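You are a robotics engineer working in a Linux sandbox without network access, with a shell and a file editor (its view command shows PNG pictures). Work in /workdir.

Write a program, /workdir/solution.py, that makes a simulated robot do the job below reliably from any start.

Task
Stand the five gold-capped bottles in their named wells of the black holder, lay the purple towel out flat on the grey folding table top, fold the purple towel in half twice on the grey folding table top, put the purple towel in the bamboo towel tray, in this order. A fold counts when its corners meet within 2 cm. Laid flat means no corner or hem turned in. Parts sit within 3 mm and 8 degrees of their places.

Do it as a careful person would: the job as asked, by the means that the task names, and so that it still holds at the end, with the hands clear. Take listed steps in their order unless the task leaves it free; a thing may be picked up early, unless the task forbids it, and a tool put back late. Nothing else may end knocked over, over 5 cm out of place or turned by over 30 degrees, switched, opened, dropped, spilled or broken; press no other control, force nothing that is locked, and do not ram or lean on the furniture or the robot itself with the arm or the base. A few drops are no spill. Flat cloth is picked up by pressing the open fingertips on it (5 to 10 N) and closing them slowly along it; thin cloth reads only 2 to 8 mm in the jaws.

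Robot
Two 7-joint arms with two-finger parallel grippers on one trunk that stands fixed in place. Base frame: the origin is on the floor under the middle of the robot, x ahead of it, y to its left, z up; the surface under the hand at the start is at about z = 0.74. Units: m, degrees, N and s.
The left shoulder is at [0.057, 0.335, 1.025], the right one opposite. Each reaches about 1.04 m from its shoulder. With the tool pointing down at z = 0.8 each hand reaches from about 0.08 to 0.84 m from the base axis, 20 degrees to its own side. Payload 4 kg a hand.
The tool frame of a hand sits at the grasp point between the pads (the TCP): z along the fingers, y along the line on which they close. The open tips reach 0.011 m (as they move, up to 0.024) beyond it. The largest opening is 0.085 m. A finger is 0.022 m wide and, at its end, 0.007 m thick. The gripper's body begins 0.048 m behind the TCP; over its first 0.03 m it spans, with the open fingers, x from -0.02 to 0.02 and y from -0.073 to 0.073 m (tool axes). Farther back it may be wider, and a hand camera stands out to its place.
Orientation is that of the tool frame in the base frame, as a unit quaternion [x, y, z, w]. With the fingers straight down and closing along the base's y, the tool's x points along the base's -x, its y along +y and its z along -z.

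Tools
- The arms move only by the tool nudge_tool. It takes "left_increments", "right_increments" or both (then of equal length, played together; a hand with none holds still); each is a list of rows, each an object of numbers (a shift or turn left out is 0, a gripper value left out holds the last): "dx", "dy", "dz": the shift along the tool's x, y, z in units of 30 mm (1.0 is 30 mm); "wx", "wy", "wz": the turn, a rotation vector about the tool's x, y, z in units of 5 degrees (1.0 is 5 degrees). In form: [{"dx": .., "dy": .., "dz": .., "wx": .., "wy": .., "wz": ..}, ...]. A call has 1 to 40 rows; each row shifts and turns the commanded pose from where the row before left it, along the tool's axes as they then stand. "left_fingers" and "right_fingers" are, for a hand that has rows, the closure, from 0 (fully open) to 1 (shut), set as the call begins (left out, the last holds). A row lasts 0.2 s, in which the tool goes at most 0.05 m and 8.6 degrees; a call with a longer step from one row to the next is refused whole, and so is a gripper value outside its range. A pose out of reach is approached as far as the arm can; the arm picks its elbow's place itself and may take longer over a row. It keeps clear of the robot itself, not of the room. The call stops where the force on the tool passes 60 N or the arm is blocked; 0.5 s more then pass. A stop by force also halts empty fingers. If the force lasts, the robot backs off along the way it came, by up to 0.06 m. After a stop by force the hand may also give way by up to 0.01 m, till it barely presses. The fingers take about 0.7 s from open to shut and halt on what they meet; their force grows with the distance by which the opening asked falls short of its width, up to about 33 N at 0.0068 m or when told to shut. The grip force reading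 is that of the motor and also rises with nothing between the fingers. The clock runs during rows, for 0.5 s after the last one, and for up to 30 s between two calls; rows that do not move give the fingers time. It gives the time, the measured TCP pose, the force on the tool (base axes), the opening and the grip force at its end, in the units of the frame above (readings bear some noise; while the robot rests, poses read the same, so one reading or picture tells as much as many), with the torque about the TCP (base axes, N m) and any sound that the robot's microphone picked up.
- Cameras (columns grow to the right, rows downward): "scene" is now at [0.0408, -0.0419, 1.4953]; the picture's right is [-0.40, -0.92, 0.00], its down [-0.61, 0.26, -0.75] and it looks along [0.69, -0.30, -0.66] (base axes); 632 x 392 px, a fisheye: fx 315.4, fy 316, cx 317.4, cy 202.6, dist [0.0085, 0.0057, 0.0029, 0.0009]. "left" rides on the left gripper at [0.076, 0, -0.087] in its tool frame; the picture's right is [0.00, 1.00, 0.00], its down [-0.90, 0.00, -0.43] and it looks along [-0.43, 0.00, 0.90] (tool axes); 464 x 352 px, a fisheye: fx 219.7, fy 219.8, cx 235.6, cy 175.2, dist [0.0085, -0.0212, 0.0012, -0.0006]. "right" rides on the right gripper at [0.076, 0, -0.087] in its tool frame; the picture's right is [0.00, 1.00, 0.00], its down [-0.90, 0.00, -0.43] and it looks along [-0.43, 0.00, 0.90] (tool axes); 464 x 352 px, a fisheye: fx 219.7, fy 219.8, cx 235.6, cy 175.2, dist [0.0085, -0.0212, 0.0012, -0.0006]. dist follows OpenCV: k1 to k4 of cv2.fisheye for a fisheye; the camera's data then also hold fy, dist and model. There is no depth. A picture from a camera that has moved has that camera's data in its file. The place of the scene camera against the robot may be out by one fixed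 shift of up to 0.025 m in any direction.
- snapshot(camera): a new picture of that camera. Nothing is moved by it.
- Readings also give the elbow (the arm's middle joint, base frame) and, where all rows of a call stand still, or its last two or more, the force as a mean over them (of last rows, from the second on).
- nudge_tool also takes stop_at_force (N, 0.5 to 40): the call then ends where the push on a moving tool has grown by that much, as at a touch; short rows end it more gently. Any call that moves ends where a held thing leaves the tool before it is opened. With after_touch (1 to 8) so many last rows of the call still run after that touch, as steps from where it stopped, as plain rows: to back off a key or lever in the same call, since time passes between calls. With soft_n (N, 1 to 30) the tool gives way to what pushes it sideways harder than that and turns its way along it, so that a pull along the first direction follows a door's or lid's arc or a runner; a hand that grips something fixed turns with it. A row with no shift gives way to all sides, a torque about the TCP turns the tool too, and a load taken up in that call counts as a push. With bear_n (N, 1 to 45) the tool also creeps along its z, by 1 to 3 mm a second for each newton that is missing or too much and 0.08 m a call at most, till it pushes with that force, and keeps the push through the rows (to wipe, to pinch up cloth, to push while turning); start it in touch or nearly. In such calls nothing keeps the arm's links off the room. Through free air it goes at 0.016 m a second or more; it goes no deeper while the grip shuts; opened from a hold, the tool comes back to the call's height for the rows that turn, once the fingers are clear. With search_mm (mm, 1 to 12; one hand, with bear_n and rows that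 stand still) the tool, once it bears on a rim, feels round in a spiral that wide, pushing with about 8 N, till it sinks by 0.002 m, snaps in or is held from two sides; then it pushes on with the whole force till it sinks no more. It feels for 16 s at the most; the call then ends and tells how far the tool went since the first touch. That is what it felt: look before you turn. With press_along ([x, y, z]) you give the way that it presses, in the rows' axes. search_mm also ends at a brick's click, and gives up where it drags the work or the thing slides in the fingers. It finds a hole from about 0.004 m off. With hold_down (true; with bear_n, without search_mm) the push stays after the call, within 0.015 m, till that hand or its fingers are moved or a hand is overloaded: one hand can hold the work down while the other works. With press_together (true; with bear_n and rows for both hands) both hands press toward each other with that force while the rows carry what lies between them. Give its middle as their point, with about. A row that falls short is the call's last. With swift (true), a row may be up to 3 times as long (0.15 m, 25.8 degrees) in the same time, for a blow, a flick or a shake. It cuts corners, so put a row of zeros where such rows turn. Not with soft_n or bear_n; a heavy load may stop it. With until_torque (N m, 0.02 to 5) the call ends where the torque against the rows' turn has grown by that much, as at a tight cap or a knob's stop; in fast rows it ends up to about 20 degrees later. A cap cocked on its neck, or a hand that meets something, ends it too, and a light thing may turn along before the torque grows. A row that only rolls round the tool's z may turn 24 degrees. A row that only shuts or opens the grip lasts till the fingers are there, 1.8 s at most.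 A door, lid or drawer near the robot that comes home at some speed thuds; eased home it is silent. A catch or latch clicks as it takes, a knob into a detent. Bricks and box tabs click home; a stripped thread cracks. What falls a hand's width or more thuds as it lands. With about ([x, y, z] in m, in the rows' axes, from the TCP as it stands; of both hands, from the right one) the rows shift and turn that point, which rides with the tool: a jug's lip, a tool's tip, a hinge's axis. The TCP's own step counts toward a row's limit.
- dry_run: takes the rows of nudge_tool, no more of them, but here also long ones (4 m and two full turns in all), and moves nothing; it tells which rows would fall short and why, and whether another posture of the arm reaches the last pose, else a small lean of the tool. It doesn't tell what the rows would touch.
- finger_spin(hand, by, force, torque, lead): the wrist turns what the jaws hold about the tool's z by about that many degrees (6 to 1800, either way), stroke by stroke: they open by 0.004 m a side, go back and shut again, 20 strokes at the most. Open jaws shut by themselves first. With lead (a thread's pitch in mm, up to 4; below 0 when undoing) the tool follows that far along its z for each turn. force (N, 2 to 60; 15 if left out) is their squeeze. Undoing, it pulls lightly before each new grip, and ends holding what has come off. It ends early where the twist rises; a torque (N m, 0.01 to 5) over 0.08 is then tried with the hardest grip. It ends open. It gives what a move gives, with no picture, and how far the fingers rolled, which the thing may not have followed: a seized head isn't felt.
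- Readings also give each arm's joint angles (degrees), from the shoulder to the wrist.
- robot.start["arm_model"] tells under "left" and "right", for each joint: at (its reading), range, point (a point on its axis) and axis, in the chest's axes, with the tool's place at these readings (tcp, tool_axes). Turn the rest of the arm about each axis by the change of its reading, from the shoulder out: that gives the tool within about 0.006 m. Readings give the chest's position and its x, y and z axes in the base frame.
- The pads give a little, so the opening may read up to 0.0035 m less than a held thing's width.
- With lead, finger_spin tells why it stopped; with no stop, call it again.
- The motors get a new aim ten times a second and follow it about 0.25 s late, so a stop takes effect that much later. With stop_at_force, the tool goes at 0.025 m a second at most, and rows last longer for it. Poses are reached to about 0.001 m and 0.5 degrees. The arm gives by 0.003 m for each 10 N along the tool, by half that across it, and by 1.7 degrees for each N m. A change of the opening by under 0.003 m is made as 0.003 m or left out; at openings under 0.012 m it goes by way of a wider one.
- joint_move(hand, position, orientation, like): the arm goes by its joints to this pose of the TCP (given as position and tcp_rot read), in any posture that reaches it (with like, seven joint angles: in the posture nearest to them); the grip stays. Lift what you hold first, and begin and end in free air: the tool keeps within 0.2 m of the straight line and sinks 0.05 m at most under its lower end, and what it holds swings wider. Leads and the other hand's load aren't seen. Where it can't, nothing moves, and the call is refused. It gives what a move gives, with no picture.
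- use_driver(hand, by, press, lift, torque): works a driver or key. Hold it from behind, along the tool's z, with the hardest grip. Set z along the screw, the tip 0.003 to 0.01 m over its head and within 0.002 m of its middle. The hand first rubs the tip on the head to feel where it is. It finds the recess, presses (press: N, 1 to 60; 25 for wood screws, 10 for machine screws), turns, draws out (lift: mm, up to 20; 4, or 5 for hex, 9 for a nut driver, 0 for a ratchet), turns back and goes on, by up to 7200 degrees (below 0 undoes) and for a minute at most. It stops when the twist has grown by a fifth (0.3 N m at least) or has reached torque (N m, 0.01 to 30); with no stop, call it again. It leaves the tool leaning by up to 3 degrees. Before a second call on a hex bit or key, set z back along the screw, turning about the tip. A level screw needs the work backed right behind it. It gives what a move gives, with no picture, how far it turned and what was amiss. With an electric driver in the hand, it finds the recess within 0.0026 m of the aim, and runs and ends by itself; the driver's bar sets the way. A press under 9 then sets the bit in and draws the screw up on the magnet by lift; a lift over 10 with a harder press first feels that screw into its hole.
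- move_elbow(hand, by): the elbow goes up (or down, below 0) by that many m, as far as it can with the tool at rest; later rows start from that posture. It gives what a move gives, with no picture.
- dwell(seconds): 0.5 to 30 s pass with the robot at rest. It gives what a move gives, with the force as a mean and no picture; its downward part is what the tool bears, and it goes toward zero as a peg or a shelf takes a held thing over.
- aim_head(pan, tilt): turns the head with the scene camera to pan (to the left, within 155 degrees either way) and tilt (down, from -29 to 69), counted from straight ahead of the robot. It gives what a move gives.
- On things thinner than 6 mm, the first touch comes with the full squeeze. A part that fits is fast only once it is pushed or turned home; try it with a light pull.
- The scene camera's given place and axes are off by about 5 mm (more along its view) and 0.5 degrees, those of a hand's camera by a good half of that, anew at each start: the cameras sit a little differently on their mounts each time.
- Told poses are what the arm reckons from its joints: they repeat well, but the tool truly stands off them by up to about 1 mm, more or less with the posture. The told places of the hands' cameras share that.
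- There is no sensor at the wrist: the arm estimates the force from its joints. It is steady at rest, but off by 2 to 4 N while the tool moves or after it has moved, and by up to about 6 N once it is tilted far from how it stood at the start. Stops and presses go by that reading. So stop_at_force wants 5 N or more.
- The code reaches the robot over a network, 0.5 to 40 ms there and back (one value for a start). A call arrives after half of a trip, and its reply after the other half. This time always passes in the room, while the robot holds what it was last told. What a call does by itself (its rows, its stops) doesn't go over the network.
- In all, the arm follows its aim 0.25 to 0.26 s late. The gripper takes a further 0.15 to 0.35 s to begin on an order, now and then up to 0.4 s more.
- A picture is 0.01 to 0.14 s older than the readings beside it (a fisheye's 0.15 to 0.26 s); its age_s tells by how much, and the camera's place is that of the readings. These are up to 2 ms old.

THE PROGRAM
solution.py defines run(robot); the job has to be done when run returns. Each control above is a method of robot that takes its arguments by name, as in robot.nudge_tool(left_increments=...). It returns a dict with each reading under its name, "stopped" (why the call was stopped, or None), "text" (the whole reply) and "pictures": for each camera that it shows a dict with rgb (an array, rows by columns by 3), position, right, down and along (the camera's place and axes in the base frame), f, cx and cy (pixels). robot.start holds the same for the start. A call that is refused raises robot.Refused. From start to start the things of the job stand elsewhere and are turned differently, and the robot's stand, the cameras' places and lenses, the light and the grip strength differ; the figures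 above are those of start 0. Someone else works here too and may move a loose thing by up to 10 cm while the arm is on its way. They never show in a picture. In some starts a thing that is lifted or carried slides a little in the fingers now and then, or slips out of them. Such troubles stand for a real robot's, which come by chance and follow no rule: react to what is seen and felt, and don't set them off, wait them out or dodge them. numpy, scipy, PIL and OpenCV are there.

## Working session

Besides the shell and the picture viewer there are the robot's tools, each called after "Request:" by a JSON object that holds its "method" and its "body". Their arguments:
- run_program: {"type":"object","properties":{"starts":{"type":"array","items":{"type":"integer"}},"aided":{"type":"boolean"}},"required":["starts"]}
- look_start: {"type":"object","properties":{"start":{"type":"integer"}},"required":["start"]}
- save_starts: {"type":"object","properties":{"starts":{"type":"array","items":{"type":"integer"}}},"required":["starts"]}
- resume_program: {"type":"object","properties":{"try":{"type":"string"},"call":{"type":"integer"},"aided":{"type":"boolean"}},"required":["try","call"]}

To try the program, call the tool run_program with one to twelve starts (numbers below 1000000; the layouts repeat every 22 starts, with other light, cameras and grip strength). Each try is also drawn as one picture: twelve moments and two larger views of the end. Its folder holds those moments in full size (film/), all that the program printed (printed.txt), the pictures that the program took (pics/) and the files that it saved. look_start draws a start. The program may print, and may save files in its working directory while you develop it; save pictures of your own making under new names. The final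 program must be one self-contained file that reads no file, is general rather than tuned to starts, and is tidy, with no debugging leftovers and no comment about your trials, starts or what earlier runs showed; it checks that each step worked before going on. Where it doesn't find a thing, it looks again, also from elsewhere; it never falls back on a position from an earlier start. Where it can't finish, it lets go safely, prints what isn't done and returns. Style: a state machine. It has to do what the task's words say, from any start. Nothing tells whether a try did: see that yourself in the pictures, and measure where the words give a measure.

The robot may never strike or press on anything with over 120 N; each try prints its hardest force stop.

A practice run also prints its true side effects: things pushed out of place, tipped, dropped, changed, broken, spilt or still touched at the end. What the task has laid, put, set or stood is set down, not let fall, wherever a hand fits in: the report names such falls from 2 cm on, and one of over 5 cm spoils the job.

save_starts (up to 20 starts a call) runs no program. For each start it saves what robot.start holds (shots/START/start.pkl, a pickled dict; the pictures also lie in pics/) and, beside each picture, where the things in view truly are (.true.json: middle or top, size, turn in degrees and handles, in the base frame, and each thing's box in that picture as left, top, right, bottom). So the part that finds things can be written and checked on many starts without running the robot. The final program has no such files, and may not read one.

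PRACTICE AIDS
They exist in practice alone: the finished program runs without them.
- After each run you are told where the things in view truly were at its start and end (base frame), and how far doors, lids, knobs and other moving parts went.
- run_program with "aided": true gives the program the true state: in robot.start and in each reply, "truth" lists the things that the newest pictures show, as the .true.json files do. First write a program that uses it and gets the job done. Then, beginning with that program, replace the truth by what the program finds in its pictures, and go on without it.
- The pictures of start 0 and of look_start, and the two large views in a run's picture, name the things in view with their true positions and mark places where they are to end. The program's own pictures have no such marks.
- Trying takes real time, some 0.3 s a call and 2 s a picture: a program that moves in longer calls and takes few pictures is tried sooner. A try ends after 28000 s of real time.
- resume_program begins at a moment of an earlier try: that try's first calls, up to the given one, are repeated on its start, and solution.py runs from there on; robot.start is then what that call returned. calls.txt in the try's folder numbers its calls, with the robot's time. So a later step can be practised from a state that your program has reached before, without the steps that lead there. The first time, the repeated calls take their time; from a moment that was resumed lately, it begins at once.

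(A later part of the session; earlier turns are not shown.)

```bash
cd /workdir; cat solution.py; cat dev.py; cat tools/tw.py tools/off.py; cat src/b_things.py
```

```text
import sys
sys.path.insert(0,'/workdir')
from dev import *
M=load()
M.MAX_VISITS=9
def run(robot):
    R=Proxy(robot)
    M.Job.check_wells=lambda self: self.find_work_spot
    M.Job.twist=lambda self: (180,0,-90,90)[START%4]
    O=lambda: np.array([*R.J.work_spot,0.74])
    def extra(J,n):
        if n=='find_work_spot': log('   spot',J.work_spot,'table',J.table.centre)
        if n in('look_at_towel','check_first_fold','check_second_fold','check_tray') and J.towel:
            R.towel('   ',O()); b=J.towel.upright_box()
            log('    seen cover',round(J.towel.cover,3),'box',mm(b.centre-J.work_spot),mm(b.size),round(b.yaw,1),'corners',[(mm(c.point-J.work_spot),round(float(c.doubt),1)) for c in J.towel.corners])
    def hook(k,r):
        if R.tag in('shake_out','spread','fold_once','fold_twice','stow'):
            hs=[h for h in M.HANDS if h+'_increments' in k]; t=R.thing('purple')
            tips={h:M.pose_from(r[h+'_position'],M.Rotation.from_quat(r[h+'_tcp_rot']),0) for h in hs}
            log(f'      [{R.n}]',*[f"{h[0]} {mm(M.tip_of(p)-O())} y{p[3]:.0f} l{np.round(p[4:]).astype(int).tolist()} w{r[h+'_grip_width']*1000:.1f} F{np.round(r[h+'_force']).astype(int).tolist()}" for h,p in tips.items()],mm(np.array(t['own_corners'])-O()))
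    R.hook=hook
    trace(M,R,extra); M.run(R)
"""dev-only: a proxy round the robot that logs calls and saves pictures with the truth"""
import os,re,time,pickle,glob,types,sys,traceback
import numpy as np, cv2
m=re.search(r'start(\d+)',os.getcwd()); START=int(m.group(1)) if m else 0
LOG=open('log.txt','a') if m else sys.stdout
def rnd(x):
    if isinstance(x,(np.ndarray,float,np.floating)): return np.round(np.asarray(x,float),4).tolist()
    if isinstance(x,(list,tuple)): return [rnd(v) for v in x]
    if isinstance(x,dict): return {k:rnd(v) for k,v in x.items()}
    return x
def log(*a): print(*map(rnd,a),file=LOG,flush=True)
mm=lambda v: np.round(np.array(v)*1000).astype(int).tolist()
def load():
    src='\n\n'.join(open(f).read() for f in sorted(glob.glob('/workdir/src/*.py')))
    if m: open('program.py','w').write(src)
    M=types.ModuleType('prog'); exec(compile(src,'program.py' if m else '/workdir/build.py','exec'),M.__dict__)
    if not m: open('/workdir/build.py','w').write(src)
    return M
class Proxy:
    def __init__(s,r):
        s._r=r; s.start=r.start; s.Refused=r.Refused; s.n=0; s.truth={}; s.last=r.start; s.t0=time.time(); s.tag=''; s.J=None; s.hook=None; s._take(r.start)
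    def _take(s,reply):
        for t in reply.get('truth') or []: s.truth[t['name']]=t
    def thing(s,word):
        for n,t in s.truth.items():
            if n.startswith(word): return t
    def towel(s,tag='',o=(0,0,0)):
        t=s.thing('purple towel')
        if t: log(f'[{s.n}]',tag,'towel',mm(np.array(t['own_corners'])-o),'top',t['top_z'],'open',t['lies_open'])
    def show(s,h,tag=''):
        l=s.last
        log(f'[{s.n} t={l["t"]:.0f} real={time.time()-s.t0:.0f}]',tag,h,l[h+'_position'],'F',l[h+'_force'],'w',l[h+'_grip_width'],'q',[round(x) for x in l[h+'_joint angles']])
    def __getattr__(s,name):
        f=getattr(s._r,name)
        def call(*a,**k):
            try: r=f(*a,**k)
            except s.Refused as e:
                log(f'[{s.n}] REFUSED',name,str(e)[:300]); raise
            s.n+=1; s._take(r)
            if 'left_position' in r: s.last=r
            if name=='snapshot':
                cam=k.get('camera') or a[0]; p=r['pictures'][cam]
                pickle.dump({**({'mount':s.J.mount} if s.J is not None and s.J.mount.any() else {}),'pic':p,'truth':list(s.truth.values()),'r':{k:v for k,v in s.last.items() if k not in('pictures','truth')}},open(f'p{s.n:03d}_{s.tag}_{cam}.pkl','wb'))
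            if s.hook and name=='nudge_tool': s.hook(k,r)
            if name=='dry_run':
                bad=[x for x in r if 'would fall short' in x]
                if bad: log(f'[{s.n}] DRY',str({x:r[x] for x in bad})[:250])
            else:
                short=[l for l in r.get('text','').split('\n') if 'short' in l or 'sound' in l.lower() or 'heard' in l.lower()]
                if r.get('stopped') or short: log(f'[{s.n}] STOP',r.get('stopped'),short)
            return r
        return call
def trace(M,R,extra=None):
    """log every state with the truth"""
    import functools,builtins
    M.__dict__['print']=lambda *a: (log('PRINT',*a),builtins.print(*a))
    def wrapf(n,f):
        @functools.wraps(f)
        def g(self,*a,**k):
            R.tag=n; R.J=self; log(f'[{R.n} t={R.last["t"]:.0f} real={time.time()-R.t0:.0f}] >',n,getattr(self,'bottle_name','') or '')
            try: return f(self,*a,**k)
            except (M.Setback,R.Refused): raise
            except Exception: log(traceback.format_exc()); raise
            finally:
                if extra: extra(self,n)
        return g
    import inspect
    src=inspect.getsource if False else None
    for n in STATES:
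        if hasattr(M.Job,n): setattr(M.Job,n,wrapf(n,getattr(M.Job,n)))
STATES='survey calibrate check_wells find_bottles pick_bottle insert_bottle pick_up_fallen stand_up_fallen recover finish find_work_spot look_at_towel shake_out spread tow fold_once check_first_fold fold_twice check_second_fold stow check_tray'.split()
"""tw.py out half res cols files: towel outline, corners and truth"""
from off import *
out,half,res,cols=sys.argv[1],float(sys.argv[2]),float(sys.argv[3]),int(sys.argv[4]); ims=[]
for f in sys.argv[5:]:
    d=pickle.load(open(f,'rb')); table=true_table(d)
    m=d['mount'] if 'mount' in d and f.endswith('left.pkl') else np.zeros(6)
    v=View(d['pic'],m).balance(table); t0=time.time(); o=find_towel(v,table); t=tr(d,'purple'); t0=time.time()-t0
    g=Grid(o.box.centre if o else t['centre'],2*half,res); im=v.sample(v.image,g.points,TOWEL_Z).clip(0,255).astype(np.uint8)[::-1,::-1,::-1].copy()
    px=lambda p: tuple(int(x) for x in (np.array(g.shape)-1-(np.array(p[:2])-g.origin)/res)[::-1])
    if t:
        for i,k in enumerate(t['own_corners']):
            cv2.circle(im,px(k),2,(0,255,0),-1); cv2.putText(im,str(i),tuple(np.add(px(k),(3,-3)).tolist()),0,0.4,(0,255,255),1)
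    txt=f.split('start')[-1][:-4].replace('look_at_towel','look').replace('_left','')
    if o:
        for c in o.corners:
            cv2.line(im,px(c.point),px(c.point+.03*direction(c.inward)),(255,255,255),1); cv2.putText(im,f'{c.doubt:.1f}',px(c.point+.05*direction(c.inward)),0,0.45,(255,255,255),1)
        H=sorted(o.hems(),key=lambda h:h[2])
        if H: a,b,s=H[0]; cv2.line(im,px(a.point),px(b.point),(0,0,255),1); txt+=f' h{s:.1f}'
        txt+=f' c{o.cover:.2f}'+('' if o.whole else ' CUT')+(' FLAT' if o.flat_corners() is not None else '')
    cv2.putText(im,txt,(3,14),0,0.45,(0,0,200),1); ims.append(im)
while len(ims)%cols: ims.append(ims[0]*0)
cv2.imwrite(out,np.vstack([np.hstack(ims[k:k+cols]) for k in range(0,len(ims),cols)]),[cv2.IMWRITE_JPEG_QUALITY,88])
print('time',t0)
import sys; sys.path.insert(0,'/workdir')
from dev import *
M=load(); globals().update({k:v for k,v in M.__dict__.items() if not k.startswith('__')})
def tr(d,w): return next((t for t in d['truth'] if t['name'].startswith(w)),None)
def ld(pat): return pickle.load(open(sorted(glob.glob(pat))[0],'rb'))
_mounts={}
def mount_of(run):
    if run not in _mounts:
        f=run+'/mount.npy'
        if not os.path.exists(f):
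            ds=[pickle.load(open(f_,'rb')) for f_ in sorted(glob.glob(run+'/p*calibrate*'))[:5]]
            table=true_table(ds[0]); vs=[View(d['pic']).balance(table) for d in ds]
            np.save(f,fit_holder(vs,find_holder(vs[0],table),np.zeros(6),True)[1])
        _mounts[run]=np.load(f)
    return _mounts[run]
def true_table(d): return Box(np.array(tr(d,'grey')['top'][:2]),0,TABLE_SIZE)
def true_holder(d): k=tr(d,'black'); return Box(k['centre'],wrap(k.get('yaw',0),180),HOLDER_SIZE)
def view_of(f):
    f=sorted(glob.glob(f))[0]; d=pickle.load(open(f,'rb'))
    m=d['mount'] if 'mount' in d else mount_of(os.path.dirname(f))
    return d,View(d['pic'],m*('left' in f)).balance(true_table(d))
# ---------------------------------------------------------------------------------------------
# Finding the table, the tray and the holder
# ---------------------------------------------------------------------------------------------

def match_box(grid, signal, size, yaws, band, within=np.inf):
    """The box whose inner rim stands out most from its surroundings, and by how much."""
    patch = Grid((0, 0), (2 * int(norm(np.broadcast_to(size, 2) / 2 + band) / grid.cell) + 1) * grid.cell,
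                 grid.cell)
    found = []
    for yaw in yaws:
        distance = Box((0, 0), yaw, size).distance(patch.points)
        inside, outside = (distance <= 0) & (distance > -band), (distance > 0) & (distance < band)
        score = cv2.filter2D(signal.astype(np.float32), -1,
                             inside / inside.sum() - outside / outside.sum(),
                             borderType=cv2.BORDER_CONSTANT)
        score[norm(grid.points - grid.points.mean((0, 1))) > within] = -np.inf
        found.append((Box(grid.best(score), yaw, size), score.max()))
    return max(found, key=lambda match: match[1])


def find_table(view):
    """The top is the large area of even grey in front of the robot."""
    view.balance(Box((0.6, -0.2), 0.0, (0.4, 0.7)))
    grid = Grid((0.65, 0.0), (1.5, 2.8), 0.008)
    grey = view.sample(view.like_table(), grid.points, TABLE_Z) > 0.5
    signal = ndimage.binary_fill_holes(ndimage.binary_closing(grey, iterations=2))
    table, contrast = match_box(grid, signal, TABLE_SIZE, np.arange(-8, 9), 0.04)
    return table if contrast > 0.5 else None


def fit_table(views, table):
    """The top once more, from closer views that show only a part of its rim."""
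    grid = Grid(table.centre, table.size + 0.18, 0.004)
    signal = sum(view.sample(np.where(view.like_table(), 1, -1) * (view.brightness > -0.7),
                             grid.points, TABLE_Z) for view in views)
    return match_box(grid, signal, TABLE_SIZE, table.yaw + np.arange(-2, 2.5), 0.015, 0.06)[0]


def find_tray(view, table):
    grid = Grid(table.centre, table.size + 0.04, 0.003)
    wood = (view.likeness(BAMBOO, 16) > 0.55) & (view.likeness(BAMBOO, 16) < 2.2)
    signal = view.sample(wood, grid.points, TRAY_RIM_Z) * (table.distance(grid.points) < 0.01)
    tray, contrast = match_box(grid, signal, TRAY_SIZE, np.arange(-45, 45, 3), 0.03)
    return tray if contrast > 0.5 else None


def free_room(view, table, ignored=False):
    """A grid on the table, and how far each of its points is from any thing and from the edge."""
    grid = Grid(table.centre, table.size + 0.04, 0.005)
    free = view.sample(view.like_table() | ignored, grid.points, TABLE_Z) > 0.5
    free = ~ndimage.binary_opening(~free, iterations=2) & (table.distance(grid.points) < 0)
    return grid, ndimage.distance_transform_cdt(free) * grid.cell


def darkness(view):
    return (1.0 - view.colour.max(-1)).clip(0.0, 0.6)


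def find_holder(view, table):
    """The holder roughly, turned so that its labels lie toward its own -x."""
    grid = Grid(table.centre, table.size, 0.003)
    seen = view.sample(view.image.max(-1) > 12, grid.points, HOLDER_TOP_Z) > 0.5
    signal = view.sample(darkness(view), grid.points, HOLDER_TOP_Z) * seen
    signal *= table.distance(view.hits(view.rays(at_height(grid.points, HOLDER_TOP_Z)), TABLE_Z)) < 0
    size = HOLDER_SIZE - (LABEL_WIDTH, 0)
    dark, contrast = match_box(grid, signal, size, np.arange(-90, 90, 3), 0.012)
    if contrast < 0.12:
        return None
    options = [Box(dark.place((-side * LABEL_WIDTH / 2, 0)), dark.yaw + 90 * (1 - side), HOLDER_SIZE)
               for side in (1, -1)]
    return max(options, key=lambda holder: norm(label_tints(view, holder)).sum())


def well_centre(holder, index):
    return holder.place((0.0, (index - 2) * WELL_PITCH))


def label_tints(view, holder):
    patch = Grid(((LABEL_WIDTH - HOLDER_SIZE[0]) / 2, 0), (0.008, 0.028), 0.002).points
    spots = [well_centre(holder, index) + turned(patch, holder.yaw) for index in range(5)]
    return np.array([np.median(view.sample(view.tint, spot, HOLDER_TOP_Z), (0, 1)) for spot in spots])


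def read_labels(view, holder):
    """The index of each bottle's well, or None where the labels' colours do not fit."""
    misfit = norm(np.array(list(BOTTLE_TINTS.values()))[:, None] - label_tints(view, holder))
    bottles, wells = optimize.linear_sum_assignment(misfit)
    return dict(zip(BOTTLE_TINTS, wells)) if np.median(misfit[bottles, wells]) < 0.2 else None


def holder_edges(view, holder, reach):
    """Rays to the rim of the holder's dark part, with their levels and the model's sides."""
    near, far, end = LABEL_WIDTH - HOLDER_SIZE[0] / 2, HOLDER_SIZE[0] / 2, HOLDER_SIZE[1] / 2
    lengthwise, across = np.linspace(-0.11, 0.11, 45), np.linspace(-0.011, 0.029, 21)
    sides = [((1, 0), far, lengthwise), ((-1, 0), -near, lengthwise),
             ((0, 1), end, across), ((0, -1), end, across)]
    offsets = np.arange(-reach, reach, 0.00025)
    signal, found = darkness(view), []
    for normal, distance, along in sides:
        normal = np.array(normal, float)
        wall_shows = holder.local(view.position) @ normal > distance and normal[0] >= 0
        z = TABLE_Z if wall_shows else HOLDER_TOP_Z
        local = along[:, None, None] * abs(normal[::-1]) + (distance + offsets)[:, None] * normal
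        points = holder.place(local)
        fall = -ndimage.gaussian_filter1d(view.sample(signal, points, z), 3, order=1)
        for row, index in enumerate(fall.argmax(1)):
            if fall[row, index] > 0.008 and 0 < index < len(offsets) - 1:
                found.append([*view.rays(at_height(points[row, index], z)), z, *normal, distance])
    return np.array(found).reshape(-1, 7)


def fit_holder(views, holder, mount, calibrate=False):
    """The holder's exact place, and with calibrate the camera's mount. None where it isn't there."""
    for reach in (0.009, 0.004, 0.0025):
        edges = [holder_edges(place_camera(view, mount), holder, reach) for view in views]

        def misfit(values):
            box = Box(values[:2], np.degrees(values[2]), HOLDER_SIZE)
            change = values[3:] if calibrate else mount
            gaps = [(box.local(View(view.picture, change).hits(edge[:, :3], edge[:, 3]))
                     * edge[:, 4:6]).sum(1) - edge[:, 6] for view, edge in zip(views, edges)]
            prior = values[3:] * (0.01, 0.01, 0.005, 0.02, 0.02, 0.02)[:len(values) - 3]
            return np.concatenate(gaps + [prior] * 100)

        if min(map(len, edges)) < 40:
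            return None, mount
        guess = [*holder.centre, np.radians(holder.yaw), *(mount if calibrate else ())]
        fit = optimize.least_squares(misfit, guess, loss="cauchy", f_scale=reach / 5, x_scale=0.001)
        holder = Box(fit.x[:2], np.degrees(fit.x[2]), HOLDER_SIZE)
        mount = fit.x[3:] if calibrate else mount
    fits = np.sum(abs(fit.fun[:sum(map(len, edges))]) < 0.001) > 55 * len(views)
    return (holder if fits else None), mount


def place_camera(view, mount):
    """The same view with another correction of the camera's mount."""
    moved = copy.copy(view)
    View.__init__(moved, view.picture, mount)
    return moved
```

```bash
cd /workdir; ls runs | grep 026; ls runs/026_start222 | head -50; wc -l runs/026_*/log.txt; head -c 7000 runs/026_start222/log.txt
```

```text
026_start220
026_start221
026_start222
026_start224
026_start226
026_start228
026_start230
026_start231
026_start233
026_start235
026_start239
026_start241
calls.txt
film
film.png
log.txt
p003_survey_scene.pkl
p005_calibrate_left.pkl
p007_calibrate_left.pkl
p009_calibrate_left.pkl
p011_calibrate_left.pkl
p013_calibrate_left.pkl
p015_find_work_spot_scene.pkl
p017_look_at_towel_left.pkl
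p030_look_at_towel_left.pkl
p045_look_at_towel_left.pkl
p060_look_at_towel_left.pkl
p075_look_at_towel_left.pkl
p088_look_at_towel_left.pkl
p103_look_at_towel_left.pkl
p118_look_at_towel_left.pkl
p133_look_at_towel_left.pkl
pics
printed.txt
program.py
solution.py
   129 runs/026_start220/log.txt
   155 runs/026_start221/log.txt
   136 runs/026_start222/log.txt
   133 runs/026_start224/log.txt
   142 runs/026_start226/log.txt
   131 runs/026_start228/log.txt
   133 runs/026_start230/log.txt
   136 runs/026_start231/log.txt
    94 runs/026_start233/log.txt
    64 runs/026_start235/log.txt
   136 runs/026_start239/log.txt
   130 runs/026_start241/log.txt
  1519 total
[0 t=0 real=0] > survey 
[3 t=8 real=13] > calibrate 
[13 t=24 real=40] > check_wells 
[13 t=24 real=40] > find_work_spot 
   spot [0.5225, -0.1475] table [0.57, -0.17]
[15 t=29 real=48] > look_at_towel 
[17]     towel [[284, 209, 6], [198, 123, 2], [238, 17, 8], [35, 135, 3]] top 0.8 open 0.31
    seen cover 0.305 box [150, 131] [224, 206] -11.9 corners [[[34, 135], 0.8], [[239, 17], 4.5], [[242, 46], 4.7], [[252, 97], 3.4], [[280, 206], 5.6], [[103, 208], 3.9]]
[17 t=33 real=55] > shake_out 
      [18] l [-162, 578, 256] y140 l[0, 0] w85.3 F[-1, 2, -2] [[284, 209, 6], [198, 123, 2], [238, 17, 8], [35, 135, 3]]
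      [19] r [55, 136, 38] y-90 l[4, 0] w52.4 F[-1, 1, 1] [[284, 209, 6], [198, 123, 2], [238, 17, 8], [35, 135, 3]]
      [20] r [54, 136, 7] y-90 l[4, 0] w52.4 F[-2, 2, -1] [[284, 209, 6], [198, 123, 2], [238, 17, 8], [35, 135, 4]]
      [21] r [55, 135, -1] y-90 l[4, 0] w52.8 F[-4, 0, 7] [[284, 209, 6], [198, 123, 2], [238, 17, 8], [35, 135, 6]]
      [22] r [57, 136, 2] y-90 l[5, 0] w4.0 F[-1, 1, 7] [[284, 209, 6], [198, 123, 2], [233, 10, 6], [56, 136, 8]]
      [23] r [54, 135, 11] y-90 l[4, 0] w3.6 F[0, 1, 0] [[284, 209, 6], [198, 123, 2], [232, 8, 5], [53, 135, 16]]
      [24] r [2, -271, 465] y-180 l[9, -2] w3.6 F[-2, 0, -1] [[-56, -218, 215], [52, -316, 50], [-64, -209, 191], [2, -269, 471]]
      [25] r [1, 172, 20] y-180 l[0, 0] w3.6 F[-1, 0, 1] [[47, 28, 3], [7, -238, 9], [-35, 14, 3], [2, 174, 25]]
      [26] r [2, 172, 20] y-180 l[0, 0] w40.4 F[-1, 0, -1] [[47, 28, 3], [7, -238, 9], [-35, 14, 3], [2, 190, 27]]
      [27] r [2, 172, 100] y-180 l[0, 0] w40.4 F[-1, 1, 1] [[47, 28, 3], [7, -238, 9], [-35, 14, 3], [3, 198, 23]]
[27 t=66 real=146] > look_at_towel 
[31]     towel [[47, 28, 3], [7, -238, 9], [-35, 14, 3], [3, 198, 23]] top 0.768 open 0.76
    seen cover 0.773 box [4, -16] [318, 327] -43.5 corners [[[7, -242], 1.1], [[146, 52], 3.3], [[3, 209], 1.6]]
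[31 t=75 real=159] > spread 
      [32] l [128, 40, 43] y101 l[-1, -16] w52.4 F[-1, -1, 0] r [5, -221, 38] y-178 l[0, 4] w52.4 F[-1, 2, 0] [[47, 28, 3], [7, -238, 9], [-35, 14, 3], [3, 198, 23]]
      [33] l [128, 40, 9] y101 l[-1, -15] w52.4 F[1, -1, -1] r [7, -222, 7] y-178 l[0, 4] w52.4 F[-2, 0, 0] [[47, 28, 3], [7, -238, 9], [-35, 14, 3], [3, 198, 23]]
      [34] l [128, 37, 2] y101 l[-1, -15] w52.8 F[-2, 2, 6] r [7, -221, -2] y-178 l[0, 4] w52.8 F[-1, 1, 6] [[47, 27, 3], [7, -238, 9], [-35, 14, 3], [3, 198, 23]]
      [35] l [126, 34, 6] y101 l[-1, -16] w6.4 F[-2, 0, 8] r [8, -219, 2] y-178 l[0, 4] w6.4 F[-1, 4, 6] [[73, 30, 3], [8, -221, 10], [-34, 12, 3], [18, 196, 3]]
      [36] l [127, 37, 11] y101 l[-1, -15] w6.4 F[-2, 1, 0] r [7, -221, 10] y-178 l[0, 4] w6.4 F[-1, 4, 0] [[72, 28, 3], [6, -223, 18], [-33, 11, 3], [18, 196, 3]]
      [37] l [169, 132, 345] y45 l[20, -11] w5.6 F[-2, 0, 2] r [171, -130, 345] y-45 l[9, 1] w6.0 F[0, 2, -2] [[222, 136, 297], [169, -126, 354], [208, -68, 85], [116, 203, 198]]
      [38] l [169, 138, 347] y45 l[19, -10] w5.6 F[0, 0, -1] r [170, -137, 346] y-45 l[9, 1] w6.0 F[-1, 2, 0] [[225, 127, 303], [169, -134, 355], [210, -65, 90], [108, 198, 200]]
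      [39] l [170, 137, 345] y45 l[19, -10] w5.6 F[-1, -1, -1] r [170, -138, 346] y-45 l[9, 1] w6.0 F[-1, 1, 0] [[224, 125, 300], [168, -135, 354], [210, -68, 89], [108, 196, 198]]
      [40] l [-124, 139, 11] y45 l[1, 0] w5.6 F[0, -1, 3] r [-127, -139, 9] y-45 l[0, 0] w6.0 F[0, 2, 0] [[-66, 123, 37], [-127, -135, 18], [138, -56, 5], [-5, 210, 39]]
      [41] l [-124, 138, 12] y45 l[1, 0] w39.6 F[0, 1, -2] r [-127, -138, 8] y-45 l[0, 0] w40.0 F[0, 0, 0] [[-57, 108, 39], [-141, -148, 33], [138, -56, 6], [-6, 210, 39]]
      [42] l [-125, 139, 88] y45 l[0, 0] w39.6 F[-1, 2, -4] r [-126, -139, 89] y-45 l[0, 0] w40.0 F[-1, 1, 1] [[-53, 104, 25], [-153, -164, 14], [138, -56, 6], [-6, 210, 39]]
[42 t=107 real=319] > look_at_towel 
[46]     towel [[-53, 104, 25], [-153, -164, 14], [138, -56, 6], [-6, 210, 39]] top 0.779 open 0.75
    seen cover 0.768 box [-65, 32] [316, 318] 21.3 corners [[[-158, -168], 0.7], [[139, -56], 0.4], [[-6, 224], 1.1], [[-144, 159], 3.0]]
[46 t=116 real=333] > spread 
      [47] l [-12, 205, 38] y164 l[-1, -4] w52.4 F[0, 1, -1] r [121, -48, 41] y-112 l[-4, 1] w52.0 F[-1, 2, 1] [[-53, 104, 25], [-153, -164, 14], [138, -56, 6], [-6, 210, 39]]
      [48] l [-12, 205, 7] y164 l[-1, -4] w52.4 F[1, 0, -2] r [120, -49, 6] y-112 l[-4, 1] w52.0 F[-2, 2, 1] [[-53, 104, 25], [-153, -164, 14], [138, -56, 6], [-6, 210, 39]]
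      [49] l [-12, 205, 3] y164 l[-1, -3] w52.8 F[-3, 3, 7] r [120, -49, -2] y-112 l[-4, 2] w52.4 F[-2, 1, 5] [[-53, 104, 25], [-153, -164, 14], [138, -56, 7], [-7, 209, 39]]
      [50] l [-9, 201, 6] y166 l[-1, -4] w10.0 F[1, -4, 4] r [118, -43, 2] y-112 l[-4, 2] w3.6 F[-4, 6, 7] [[-55, 104, 27], [-139, -164, 15], [119, -43, 7], [1, 199, 40]]
      [51] l [-12, 201, 13] y165 l[-1, -4] w9.2 F[0, -5, -1] r [117, -43, 10] y-112 l[-4, 2] w3.6 F[-3, 6, -1] [[-55, 105, 27], [-137, -164, 15], [117, -43, 14], [-2, 200, 47]]
      [52] l [167, 126, 343] y44 l[19, -11] w8.4 F[-1, -4, -5] r [171, -131, 347] y-45 l[9, 1] w3.6 F[-3, 7, 1] [[140, 161, 78], [164, -144, 70], [169, -129, 352], [152, 130, 373]]
      [53] l [168, 133, 347] y45 l[19, -11] w8.4 F[0, -9, -3] r [170, -133, 347] y-45 l[9, 1] w3.6 F[-2, 13, 0] [[139, 168, 81], [174, -140, 68], [169, -131, 351], [154, 136, 377]]
      [54] l [170, 133, 346] y45 l[20, -11] w8.4 F[0, -11, -3] r [170, -133, 345] y-45 l[9, 1] w3.6 F[-2, 12, 0] [[139, 167, 80], [173, -139, 67], [169, -131, 350], [155, 136, 376]]
      [55] l [-116, 134, 13] y45 l[2, 0] w8.4 F[2, -8, 4] r [-124, -140, 10] y-45 l[1, 0] w3.6 F[0, 10, 0] [[91, 170, 2], [93, -145, 3], [-124, -138, 14], [-121, 131, 46]]
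      [56] l [-113, 129, 16] y45 l[2, -1] w40.4 F[-1, 1, -1] r [-121, -137, 11] y-45 l[1, 1] w39.6 F[-1, 0, 0] [[92, 166, 2], [93, -145, 3], [-141, -140, 26], [-135, 133, 41]]
      [57] l [-118, 141, 87] y45 l[1, 1] w40.0 F[0, 1, -2] r [-125, -142, 89] y-45 l[0, -1] w39.6 F[-2, 0, -2] [[92, 166, 2], [93, -145, 3], [-149, -152, 15], [-154, 153, 3]]
[57 t=149 real=478] > look_at_towel 
[61]     towel [[92, 166, 2], [93, -145, 3], [-149, -152, 15], [-154, 153, 3]] top 0.755 open 0.89
    seen cover 0.458 box [-13, 1] [279, 321] 0.4 corners [[[-150, -159], 1.0], [[125, -149], 1.3], [[126, 30], 5.0], [[-98, 161], 4.8], [[-154, 155], 0.7]]
[61 t=158 real=490] > spread 
      [62] l [-141, 141, 39] y50 l[3, -3] w52.4 F[0, -1, -2] r [-136, -145, 38] y134 l[3, 3] w51.6 F[-1, 2, 2] [[92, 166, 2], [93, -145, 3], [-149, -152, 15], [-154, 153, 3]]
      [63] l [-133, 137, 16] y50 l[4, -3] w55.2 F[4, -4, 13] r [-135, -144, 6] y134 l[3, 3] w51.6 F[0, 0, 0] [[92, 167, 2], [93, -145, 3], [-149, -152, 16], [-154, 153, 3]]
      [64] l [-136, 139, 17] y50 l[4, -3] w54.0 F[0, -1, 10] r [-136, -144, -1] y135 l[3, 3] w51.6 F[-2, 0, 3] [[92, 167, 2], [93, -145, 3], [-148, -151, 16], [-154, 153, 3]]
      [65] l [-138, 141, 3] y50 l[3, -3] w0.0 F[-1, 2, 7] r [-134, -143, 3] y135 l[3, 3] w4
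```

```bash
cd /workdir; python tools/tw.py v/a.jpg 0.29 0.0019 5 $(for s in 220 221 222 224; do ls runs/026_start$s/p*look_at_towel*.pkl | head -5; done)
```

```text
time 0.12672114372253418
```

View /workdir/v/a.jpg

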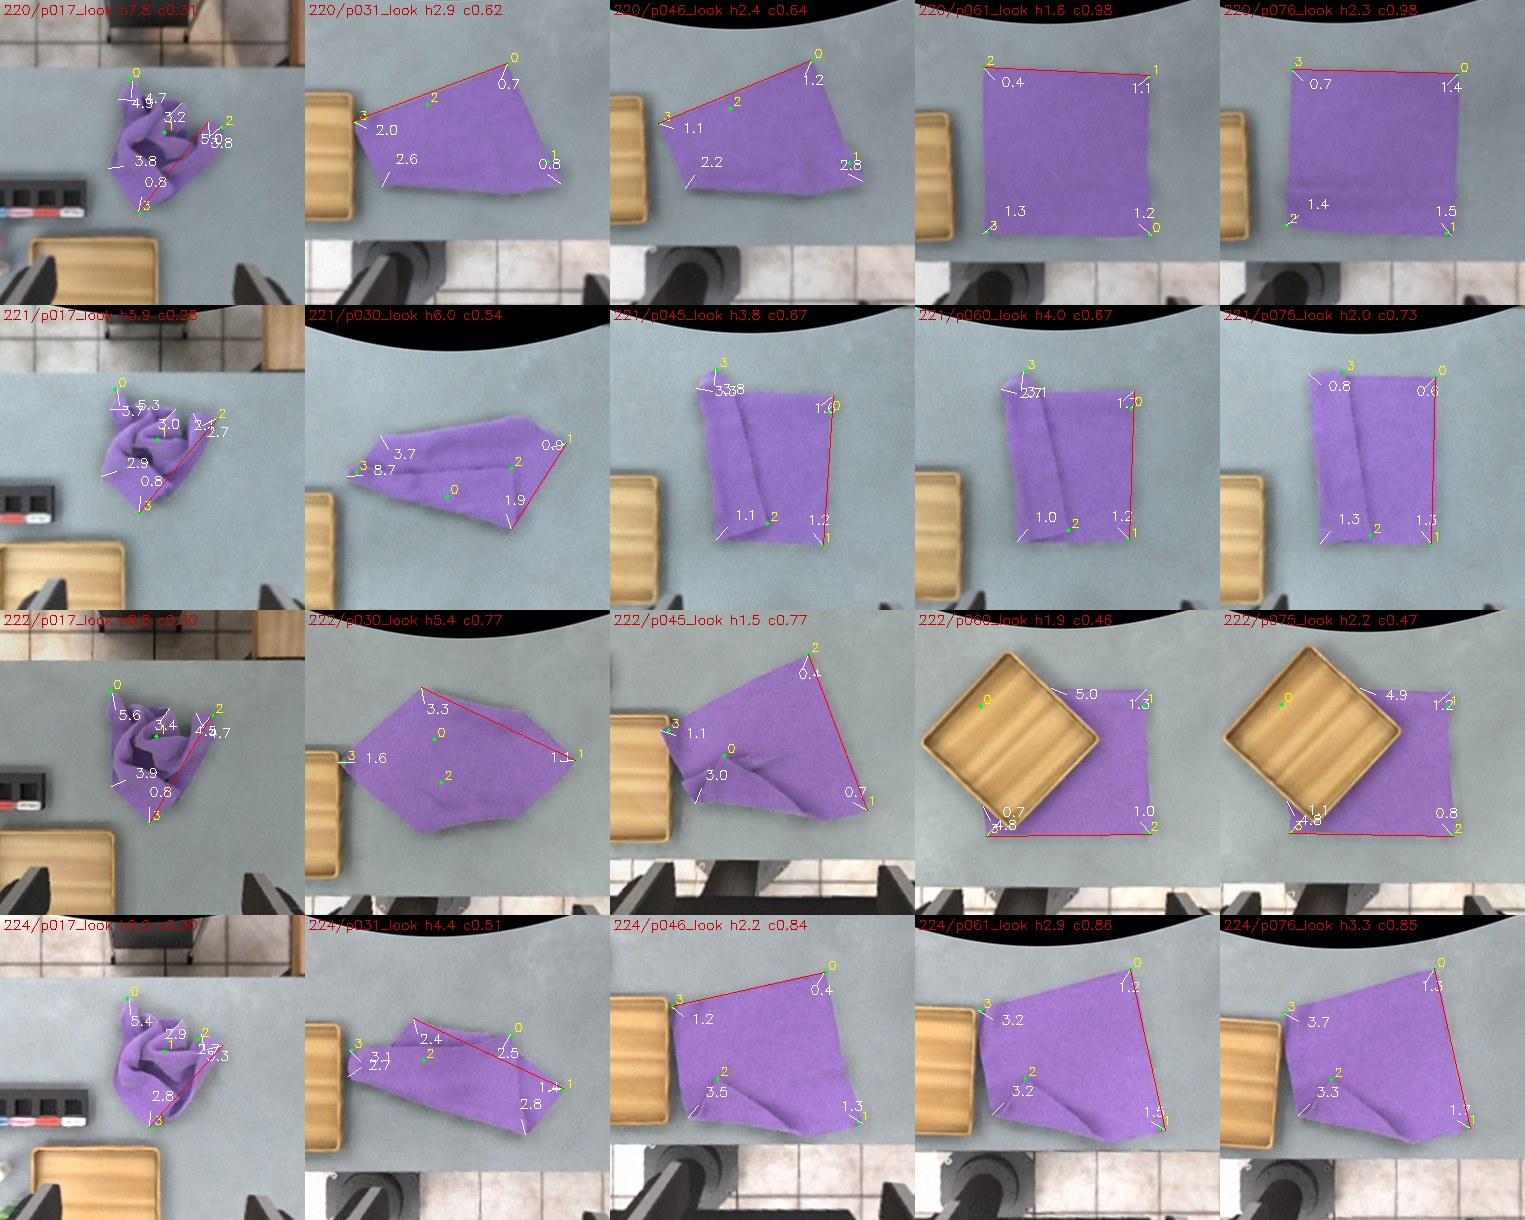

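```bash
cd /workdir; python tools/tw.py v/a.jpg 0.29 0.0019 5 $(for s in 226 228 230 231; do ls runs/026_start$s/p*look_at_towel*.pkl | head -5; done);  python tools/tw.py v/b.jpg 0.29 0.0019 5 $(for s in 233 235 239 241; do ls runs/026_start$s/p*{look_at_towel,check}*.pkl | sort| head -5; done)
```

```text
time 0.1116943359375
time 0.12060427665710449ls: cannot access 'runs/026_start239/p*check*.pkl': No such file or directory
ls: cannot access 'runs/026_start241/p*check*.pkl': No such file or directory
```

View /workdir/v/a.jpg

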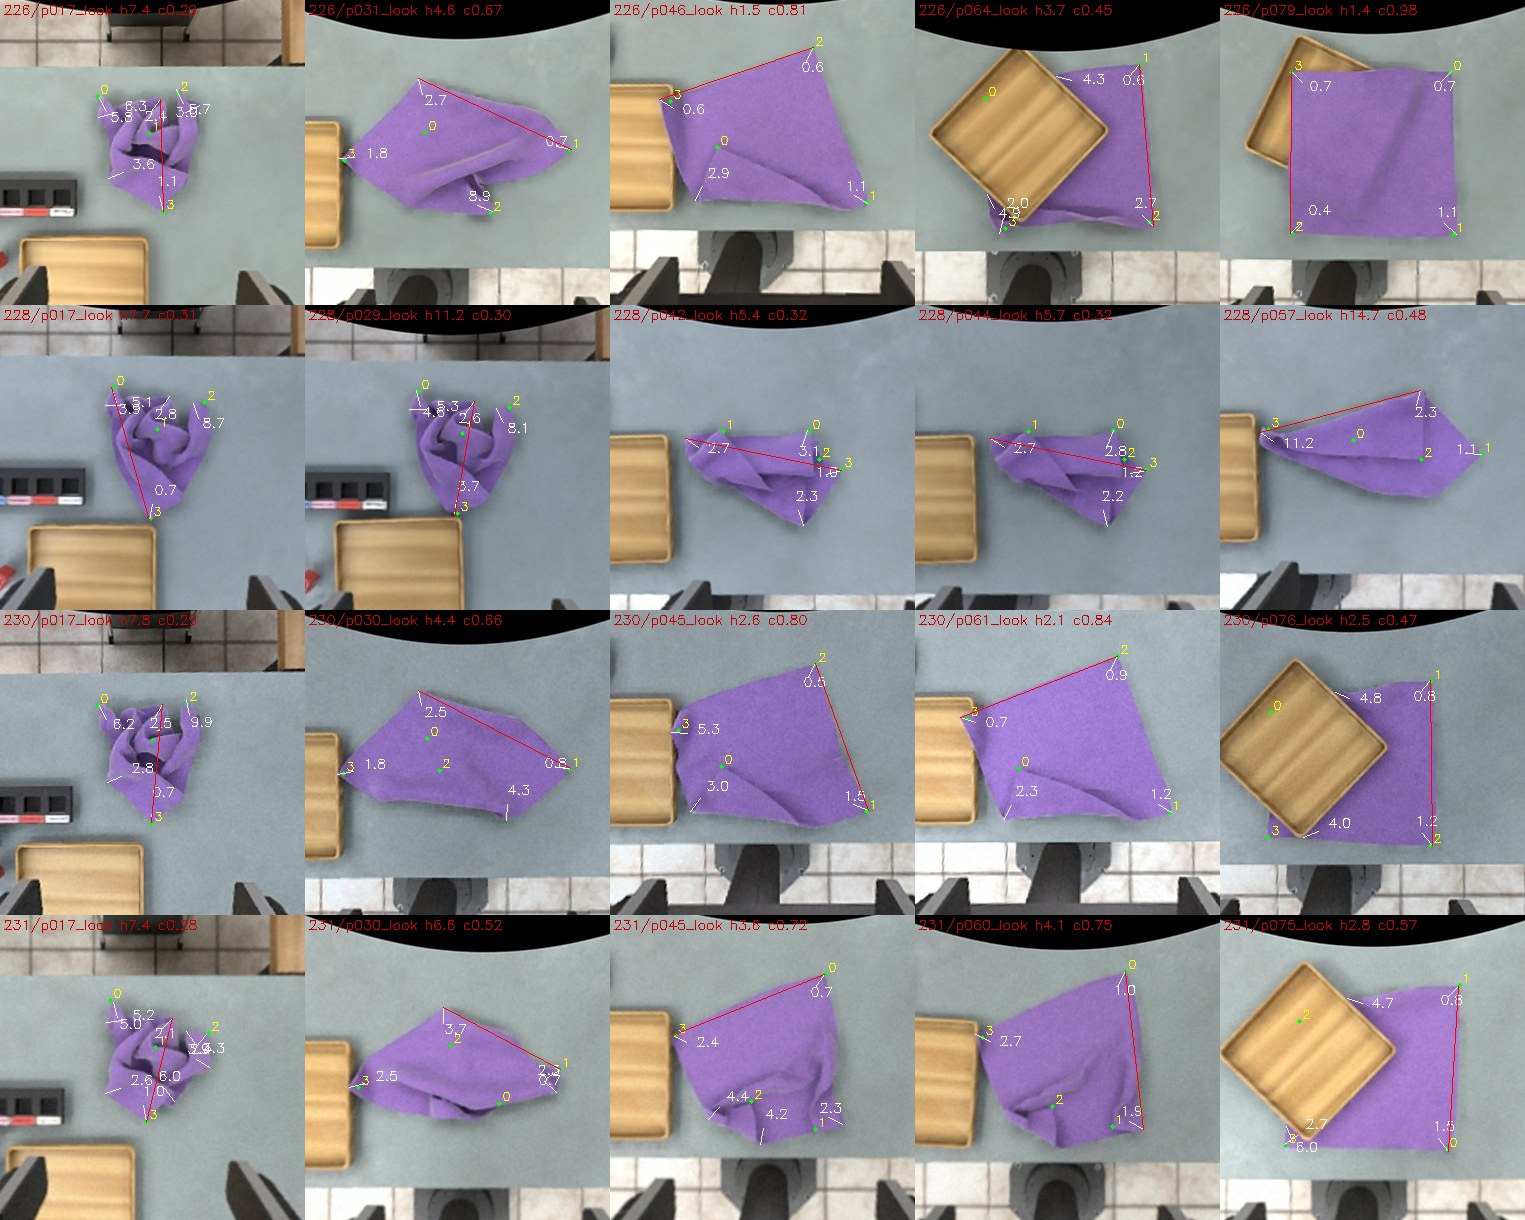

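View /workdir/v/b.jpg

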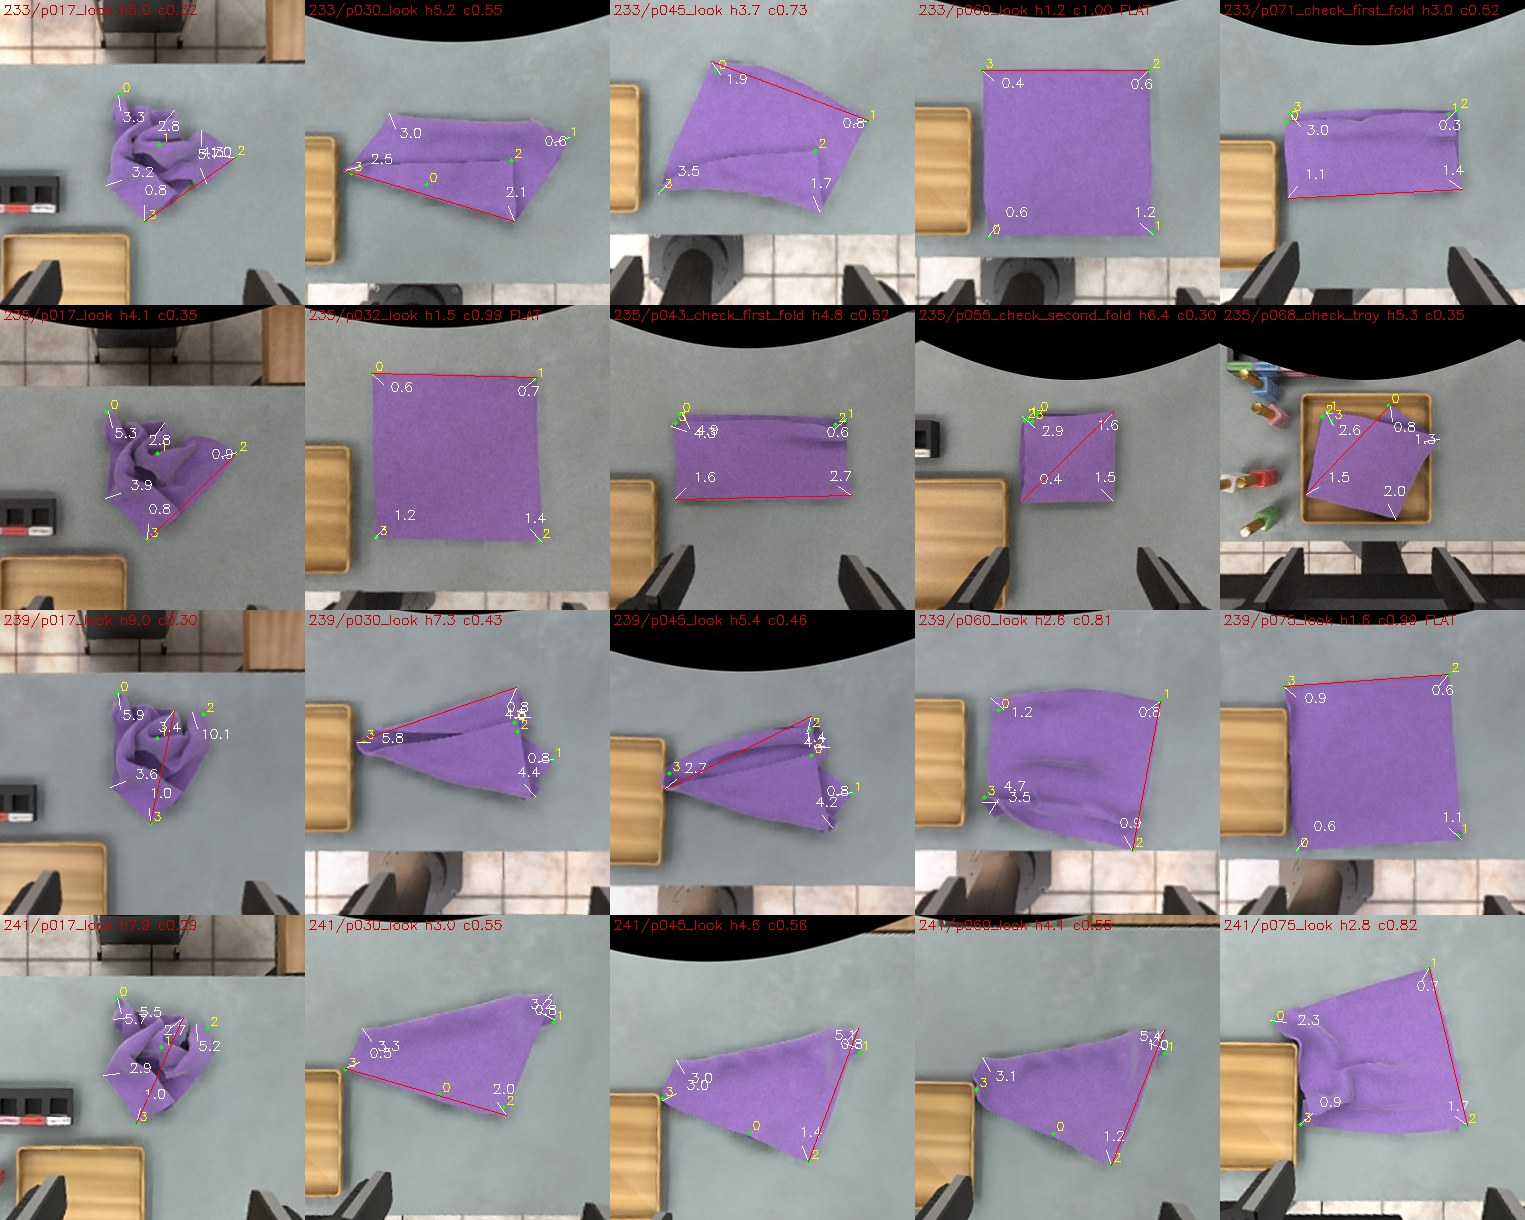

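```bash
cd /workdir; for s in 224 221 220; do echo == $s; grep -v '^      \[' runs/026_start$s/log.txt | sed -n '5,34p' | cut -c1-260 | grep -v '> look'; done
```

```text
== 224
   spot [0.5195, -0.3095] table [0.622, -0.322]
[17]     towel [[357, 272, 5], [256, 200, 3], [280, 136, 26], [111, 226, 3]] top 0.799 open 0.29
    seen cover 0.296 box [226, 225] [205, 204] -28.3 corners [[[112, 230], 2.8], [[268, 90], 2.7], [[288, 132], 3.3], [[316, 166], 2.9], [[356, 268], 5.4]]
[17 t=31 real=49] > shake_out 
[32]     towel [[62, -105, 7], [-43, -205, 3], [13, 62, 3], [32, 198, 3]] top 0.771 open 0.51
    seen cover 0.509 box [0, -3] [174, 407] -16.0 corners [[[-128, -133], 2.8], [[-41, -206], 1.4], [[62, -105], 2.5], [[93, 80], 2.4], [[31, 201], 2.7], [[-17, 203], 3.1]]
[32 t=76 real=178] > spread 
[47]     towel [[130, -82, 3], [-155, -144, 19], [-73, 124, 10], [64, 210, 3]] top 0.772 open 0.83
    seen cover 0.838 box [-51, 39] [303, 325] 13.4 corners [[[-159, -152], 1.3], [[130, -80], 0.4], [[64, 212], 1.2], [[-147, 179], 3.5]]
[47 t=116 real=336] > spread 
PRINT spread: the fingers caught no cloth
[52 t=131 real=384] > recover 
[62]     towel [[145, -88, 3], [-155, -145, 19], [-61, 111, 10], [68, 198, 3]] top 0.772 open 0.85
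    seen cover 0.859 box [-40, 34] [315, 319] 11.8 corners [[[-160, -153], 1.5], [[146, -87], 1.2], [[67, 201], 3.2], [[-130, 175], 3.3]]
[62 t=145 real=416] > spread 
PRINT spread: the fingers caught no cloth
[67 t=157 real=449] > recover 
[76]     towel [[162, -97, 3], [-136, -158, 19], [-47, 98, 10], [78, 188, 3]] top 0.772 open 0.85
    seen cover 0.853 box [-24, 21] [316, 317] 12.5 corners [[[-140, -166], 1.7], [[163, -97], 1.3], [[78, 187], 3.7], [[-117, 161], 3.3]]
[76 t=171 real=473] > shake_out 
[90]     towel [[13, 176, 51], [64, -43, 24], [-4, -206, 3], [34, 51, 3]] top 0.791 open 0.37
    seen cover 0.369 box [-6, -2] [145, 402] 4.4 corners [[[-4, -206], 0.9], [[51, -160], 2.8], [[70, -44], 3.0], [[12, 200], 5.0], [[-64, 113], 3.7]]
[90 t=209 real=583] > spread 
== 221
   spot [0.5195, -0.2095] table [0.522, -0.222]
[17]     towel [[266, 231, 8], [172, 151, 2], [208, 42, 8], [32, 184, 3]] top 0.8 open 0.28
    seen cover 0.283 box [138, 162] [209, 198] -14.9 corners [[[34, 185], 0.8], [[212, 38], 2.3], [[221, 83], 2.9], [[229, 118], 3.0], [[266, 227], 3.8], [[229, 240], 5.4], [[102, 258], 2.9]]
[17 t=33 real=58] > shake_out 
[31]     towel [[-29, 2, 3], [69, -218, 14], [26, -119, 8], [18, 176, 41]] top 0.781 open 0.54
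    seen cover 0.542 box [47, -16] [210, 385] -14.8 corners [[[-89, -120], 1.9], [[74, -224], 0.9], [[88, 129], 3.7], [[11, 193], 8.7]]
[31 t=75 real=169] > spread 
[38] STOP stopped in row 8 (right hand): the force on the tool changed by as much as was asked; the commanded pose now lies on the row's line, as far along as the tool got []
[46]     towel [[98, -108, 3], [-153, -94, 11], [-113, 8, 8], [181, 106, 4]] top 0.771 open 0.67
    seen cover 0.665 box [14, 19] [325, 258] -2.6 corners [[[-153, -98], 1.2], [[132, -116], 1.6], [[181, 107], 3.3], [[145, 143], 3.8], [[-141, 105], 1.1]]
[46 t=113 real=324] > spread 
[53] STOP stopped in row 7 (right hand): the force on the tool changed by as much as was asked; the commanded pose now lies on the row's line, as far along as the tool got []
[61]     towel [[100, -107, 3], [-149, -101, 11], [-133, 13, 9], [170, 97, 5]] top 0.772 open 0.67
    seen cover 0.672 box [7, 15] [323, 252] -0.6 corners [[[-150, -103], 1.2], [[134, -114], 1.7], [[170, 97], 2.7], [[135, 141], 3.1], [[-153, 109], 1.0]]
[61 t=155 real=494] > spread 
[68] STOP stopped in row 6 (right hand): the force on the tool changed by as much as was asked; the commanded pose now lies on the row's line, as far along as the tool got []
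[75]     towel [[165, -109, 3], [-150, -99, 11], [-135, 14, 9], [175, 66, 13]] top 0.758 open 0.72
    seen cover 0.731 box [15, 11] [330, 241] -0.3 corners [[[-150, -103], 1.3], [[166, -110], 0.6], [[172, 132], 0.8], [[-149, 110], 1.3]]
[75 t=192 real=622] > shake_out 
[89]     towel [[-10, 202, 3], [43, 27, 3], [-44, -216, 3], [-65, -89, 3]] top 0.773 open 0.49
    seen cover 0.484 box [26, -17] [174, 424] -10.4 corners [[[-68, -89], 2.7], [[-36, -221], 4.2], [[128, 42], 2.8], [[0, 203], 7.6]]
[89 t=234 real=746] > spread 
[104]     towel [[67, 223, 6], [-79, 109, 14], [-145, -159, 16], [139, -78, 5]] top 0.763 open 0.88
== 220
   spot [0.5245, -0.2475] table [0.622, -0.27]
[17]     towel [[369, 251, 4], [269, 185, 3], [278, 74, 3], [117, 233, 3]] top 0.804 open 0.31
    seen cover 0.306 box [231, 209] [220, 213] -30.9 corners [[[279, 77], 5.1], [[289, 102], 3.9], [[324, 152], 3.2], [[365, 247], 5.0], [[332, 272], 4.8], [[200, 292], 3.8], [[116, 234], 0.8]]
[17 t=31 real=53] > shake_out 
[32]     towel [[131, -89, 3], [-53, -165, 2], [54, 63, 3], [20, 197, 7]] top 0.768 open 0.62
    seen cover 0.624 box [-36, 7] [248, 341] 20.3 corners [[[-97, -190], 0.7], [[131, -88], 0.6], [[23, 205], 2.0], [[-101, 150], 2.6]]
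[32 t=74 real=163] > spread 
[37] STOP stopped in row 4 (left hand): the held thing left the tool; the commanded pose is now the measured one []
PRINT spread: stopped in row 4 (left hand): the held thing left the tool; the commanded pose is now the measured one
[37 t=88 real=209] > recover 
[47]     towel [[148, -94, 3], [-47, -166, 3], [57, 60, 3], [30, 193, 4]] top 0.767 open 0.64
    seen cover 0.637 box [-25, 0] [253, 322] 22.5 corners [[[-82, -190], 2.7], [[149, -95], 1.2], [[29, 197], 1.0], [[-94, 145], 2.2]]
[47 t=102 real=242] > spread 
[62]     towel [[-151, -154, 11], [150, -154, 3], [165, 161, 3], [-147, 155, 13]] top 0.758 open 0.98
    seen cover 0.982 box [5, 2] [321, 321] 0.0 corners [[[-152, -158], 1.2], [[151, -156], 1.1], [[165, 161], 0.4], [[-150, 160], 1.3]]
[62 t=141 real=374] > spread 
[76]     towel [[153, -178, 3], [-149, -158, 18], [-134, 146, 7], [163, 137, 3]] top 0.763 open 0.99
    seen cover 0.985 box [5, -15] [312, 326] -1.5 corners [[[-154, -166], 1.5], [[153, -179], 1.4], [[162, 137], 0.8], [[-136, 147], 1.4]]
[76 t=181 real=502] > shake_out 
[89]     towel [[27, -37, 17], [-97, -166, 8], [80, -20, 3], [20, 198, 12]] top 0.779 open 0.43
    seen cover 0.431 box [9, -4] [170, 400] -20.7 corners [[[-77, -185], 8.9], [[7, 210], 6.8]]
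[89 t=221 real=615] > shake_out 
[95] STOP stopped in row 4 (right hand): the held thing left the tool; the commanded pose is now the measured one []
PRINT shake_out: stopped in row 4 (right hand): the held thing left the tool; the commanded pose is now the measured one
```

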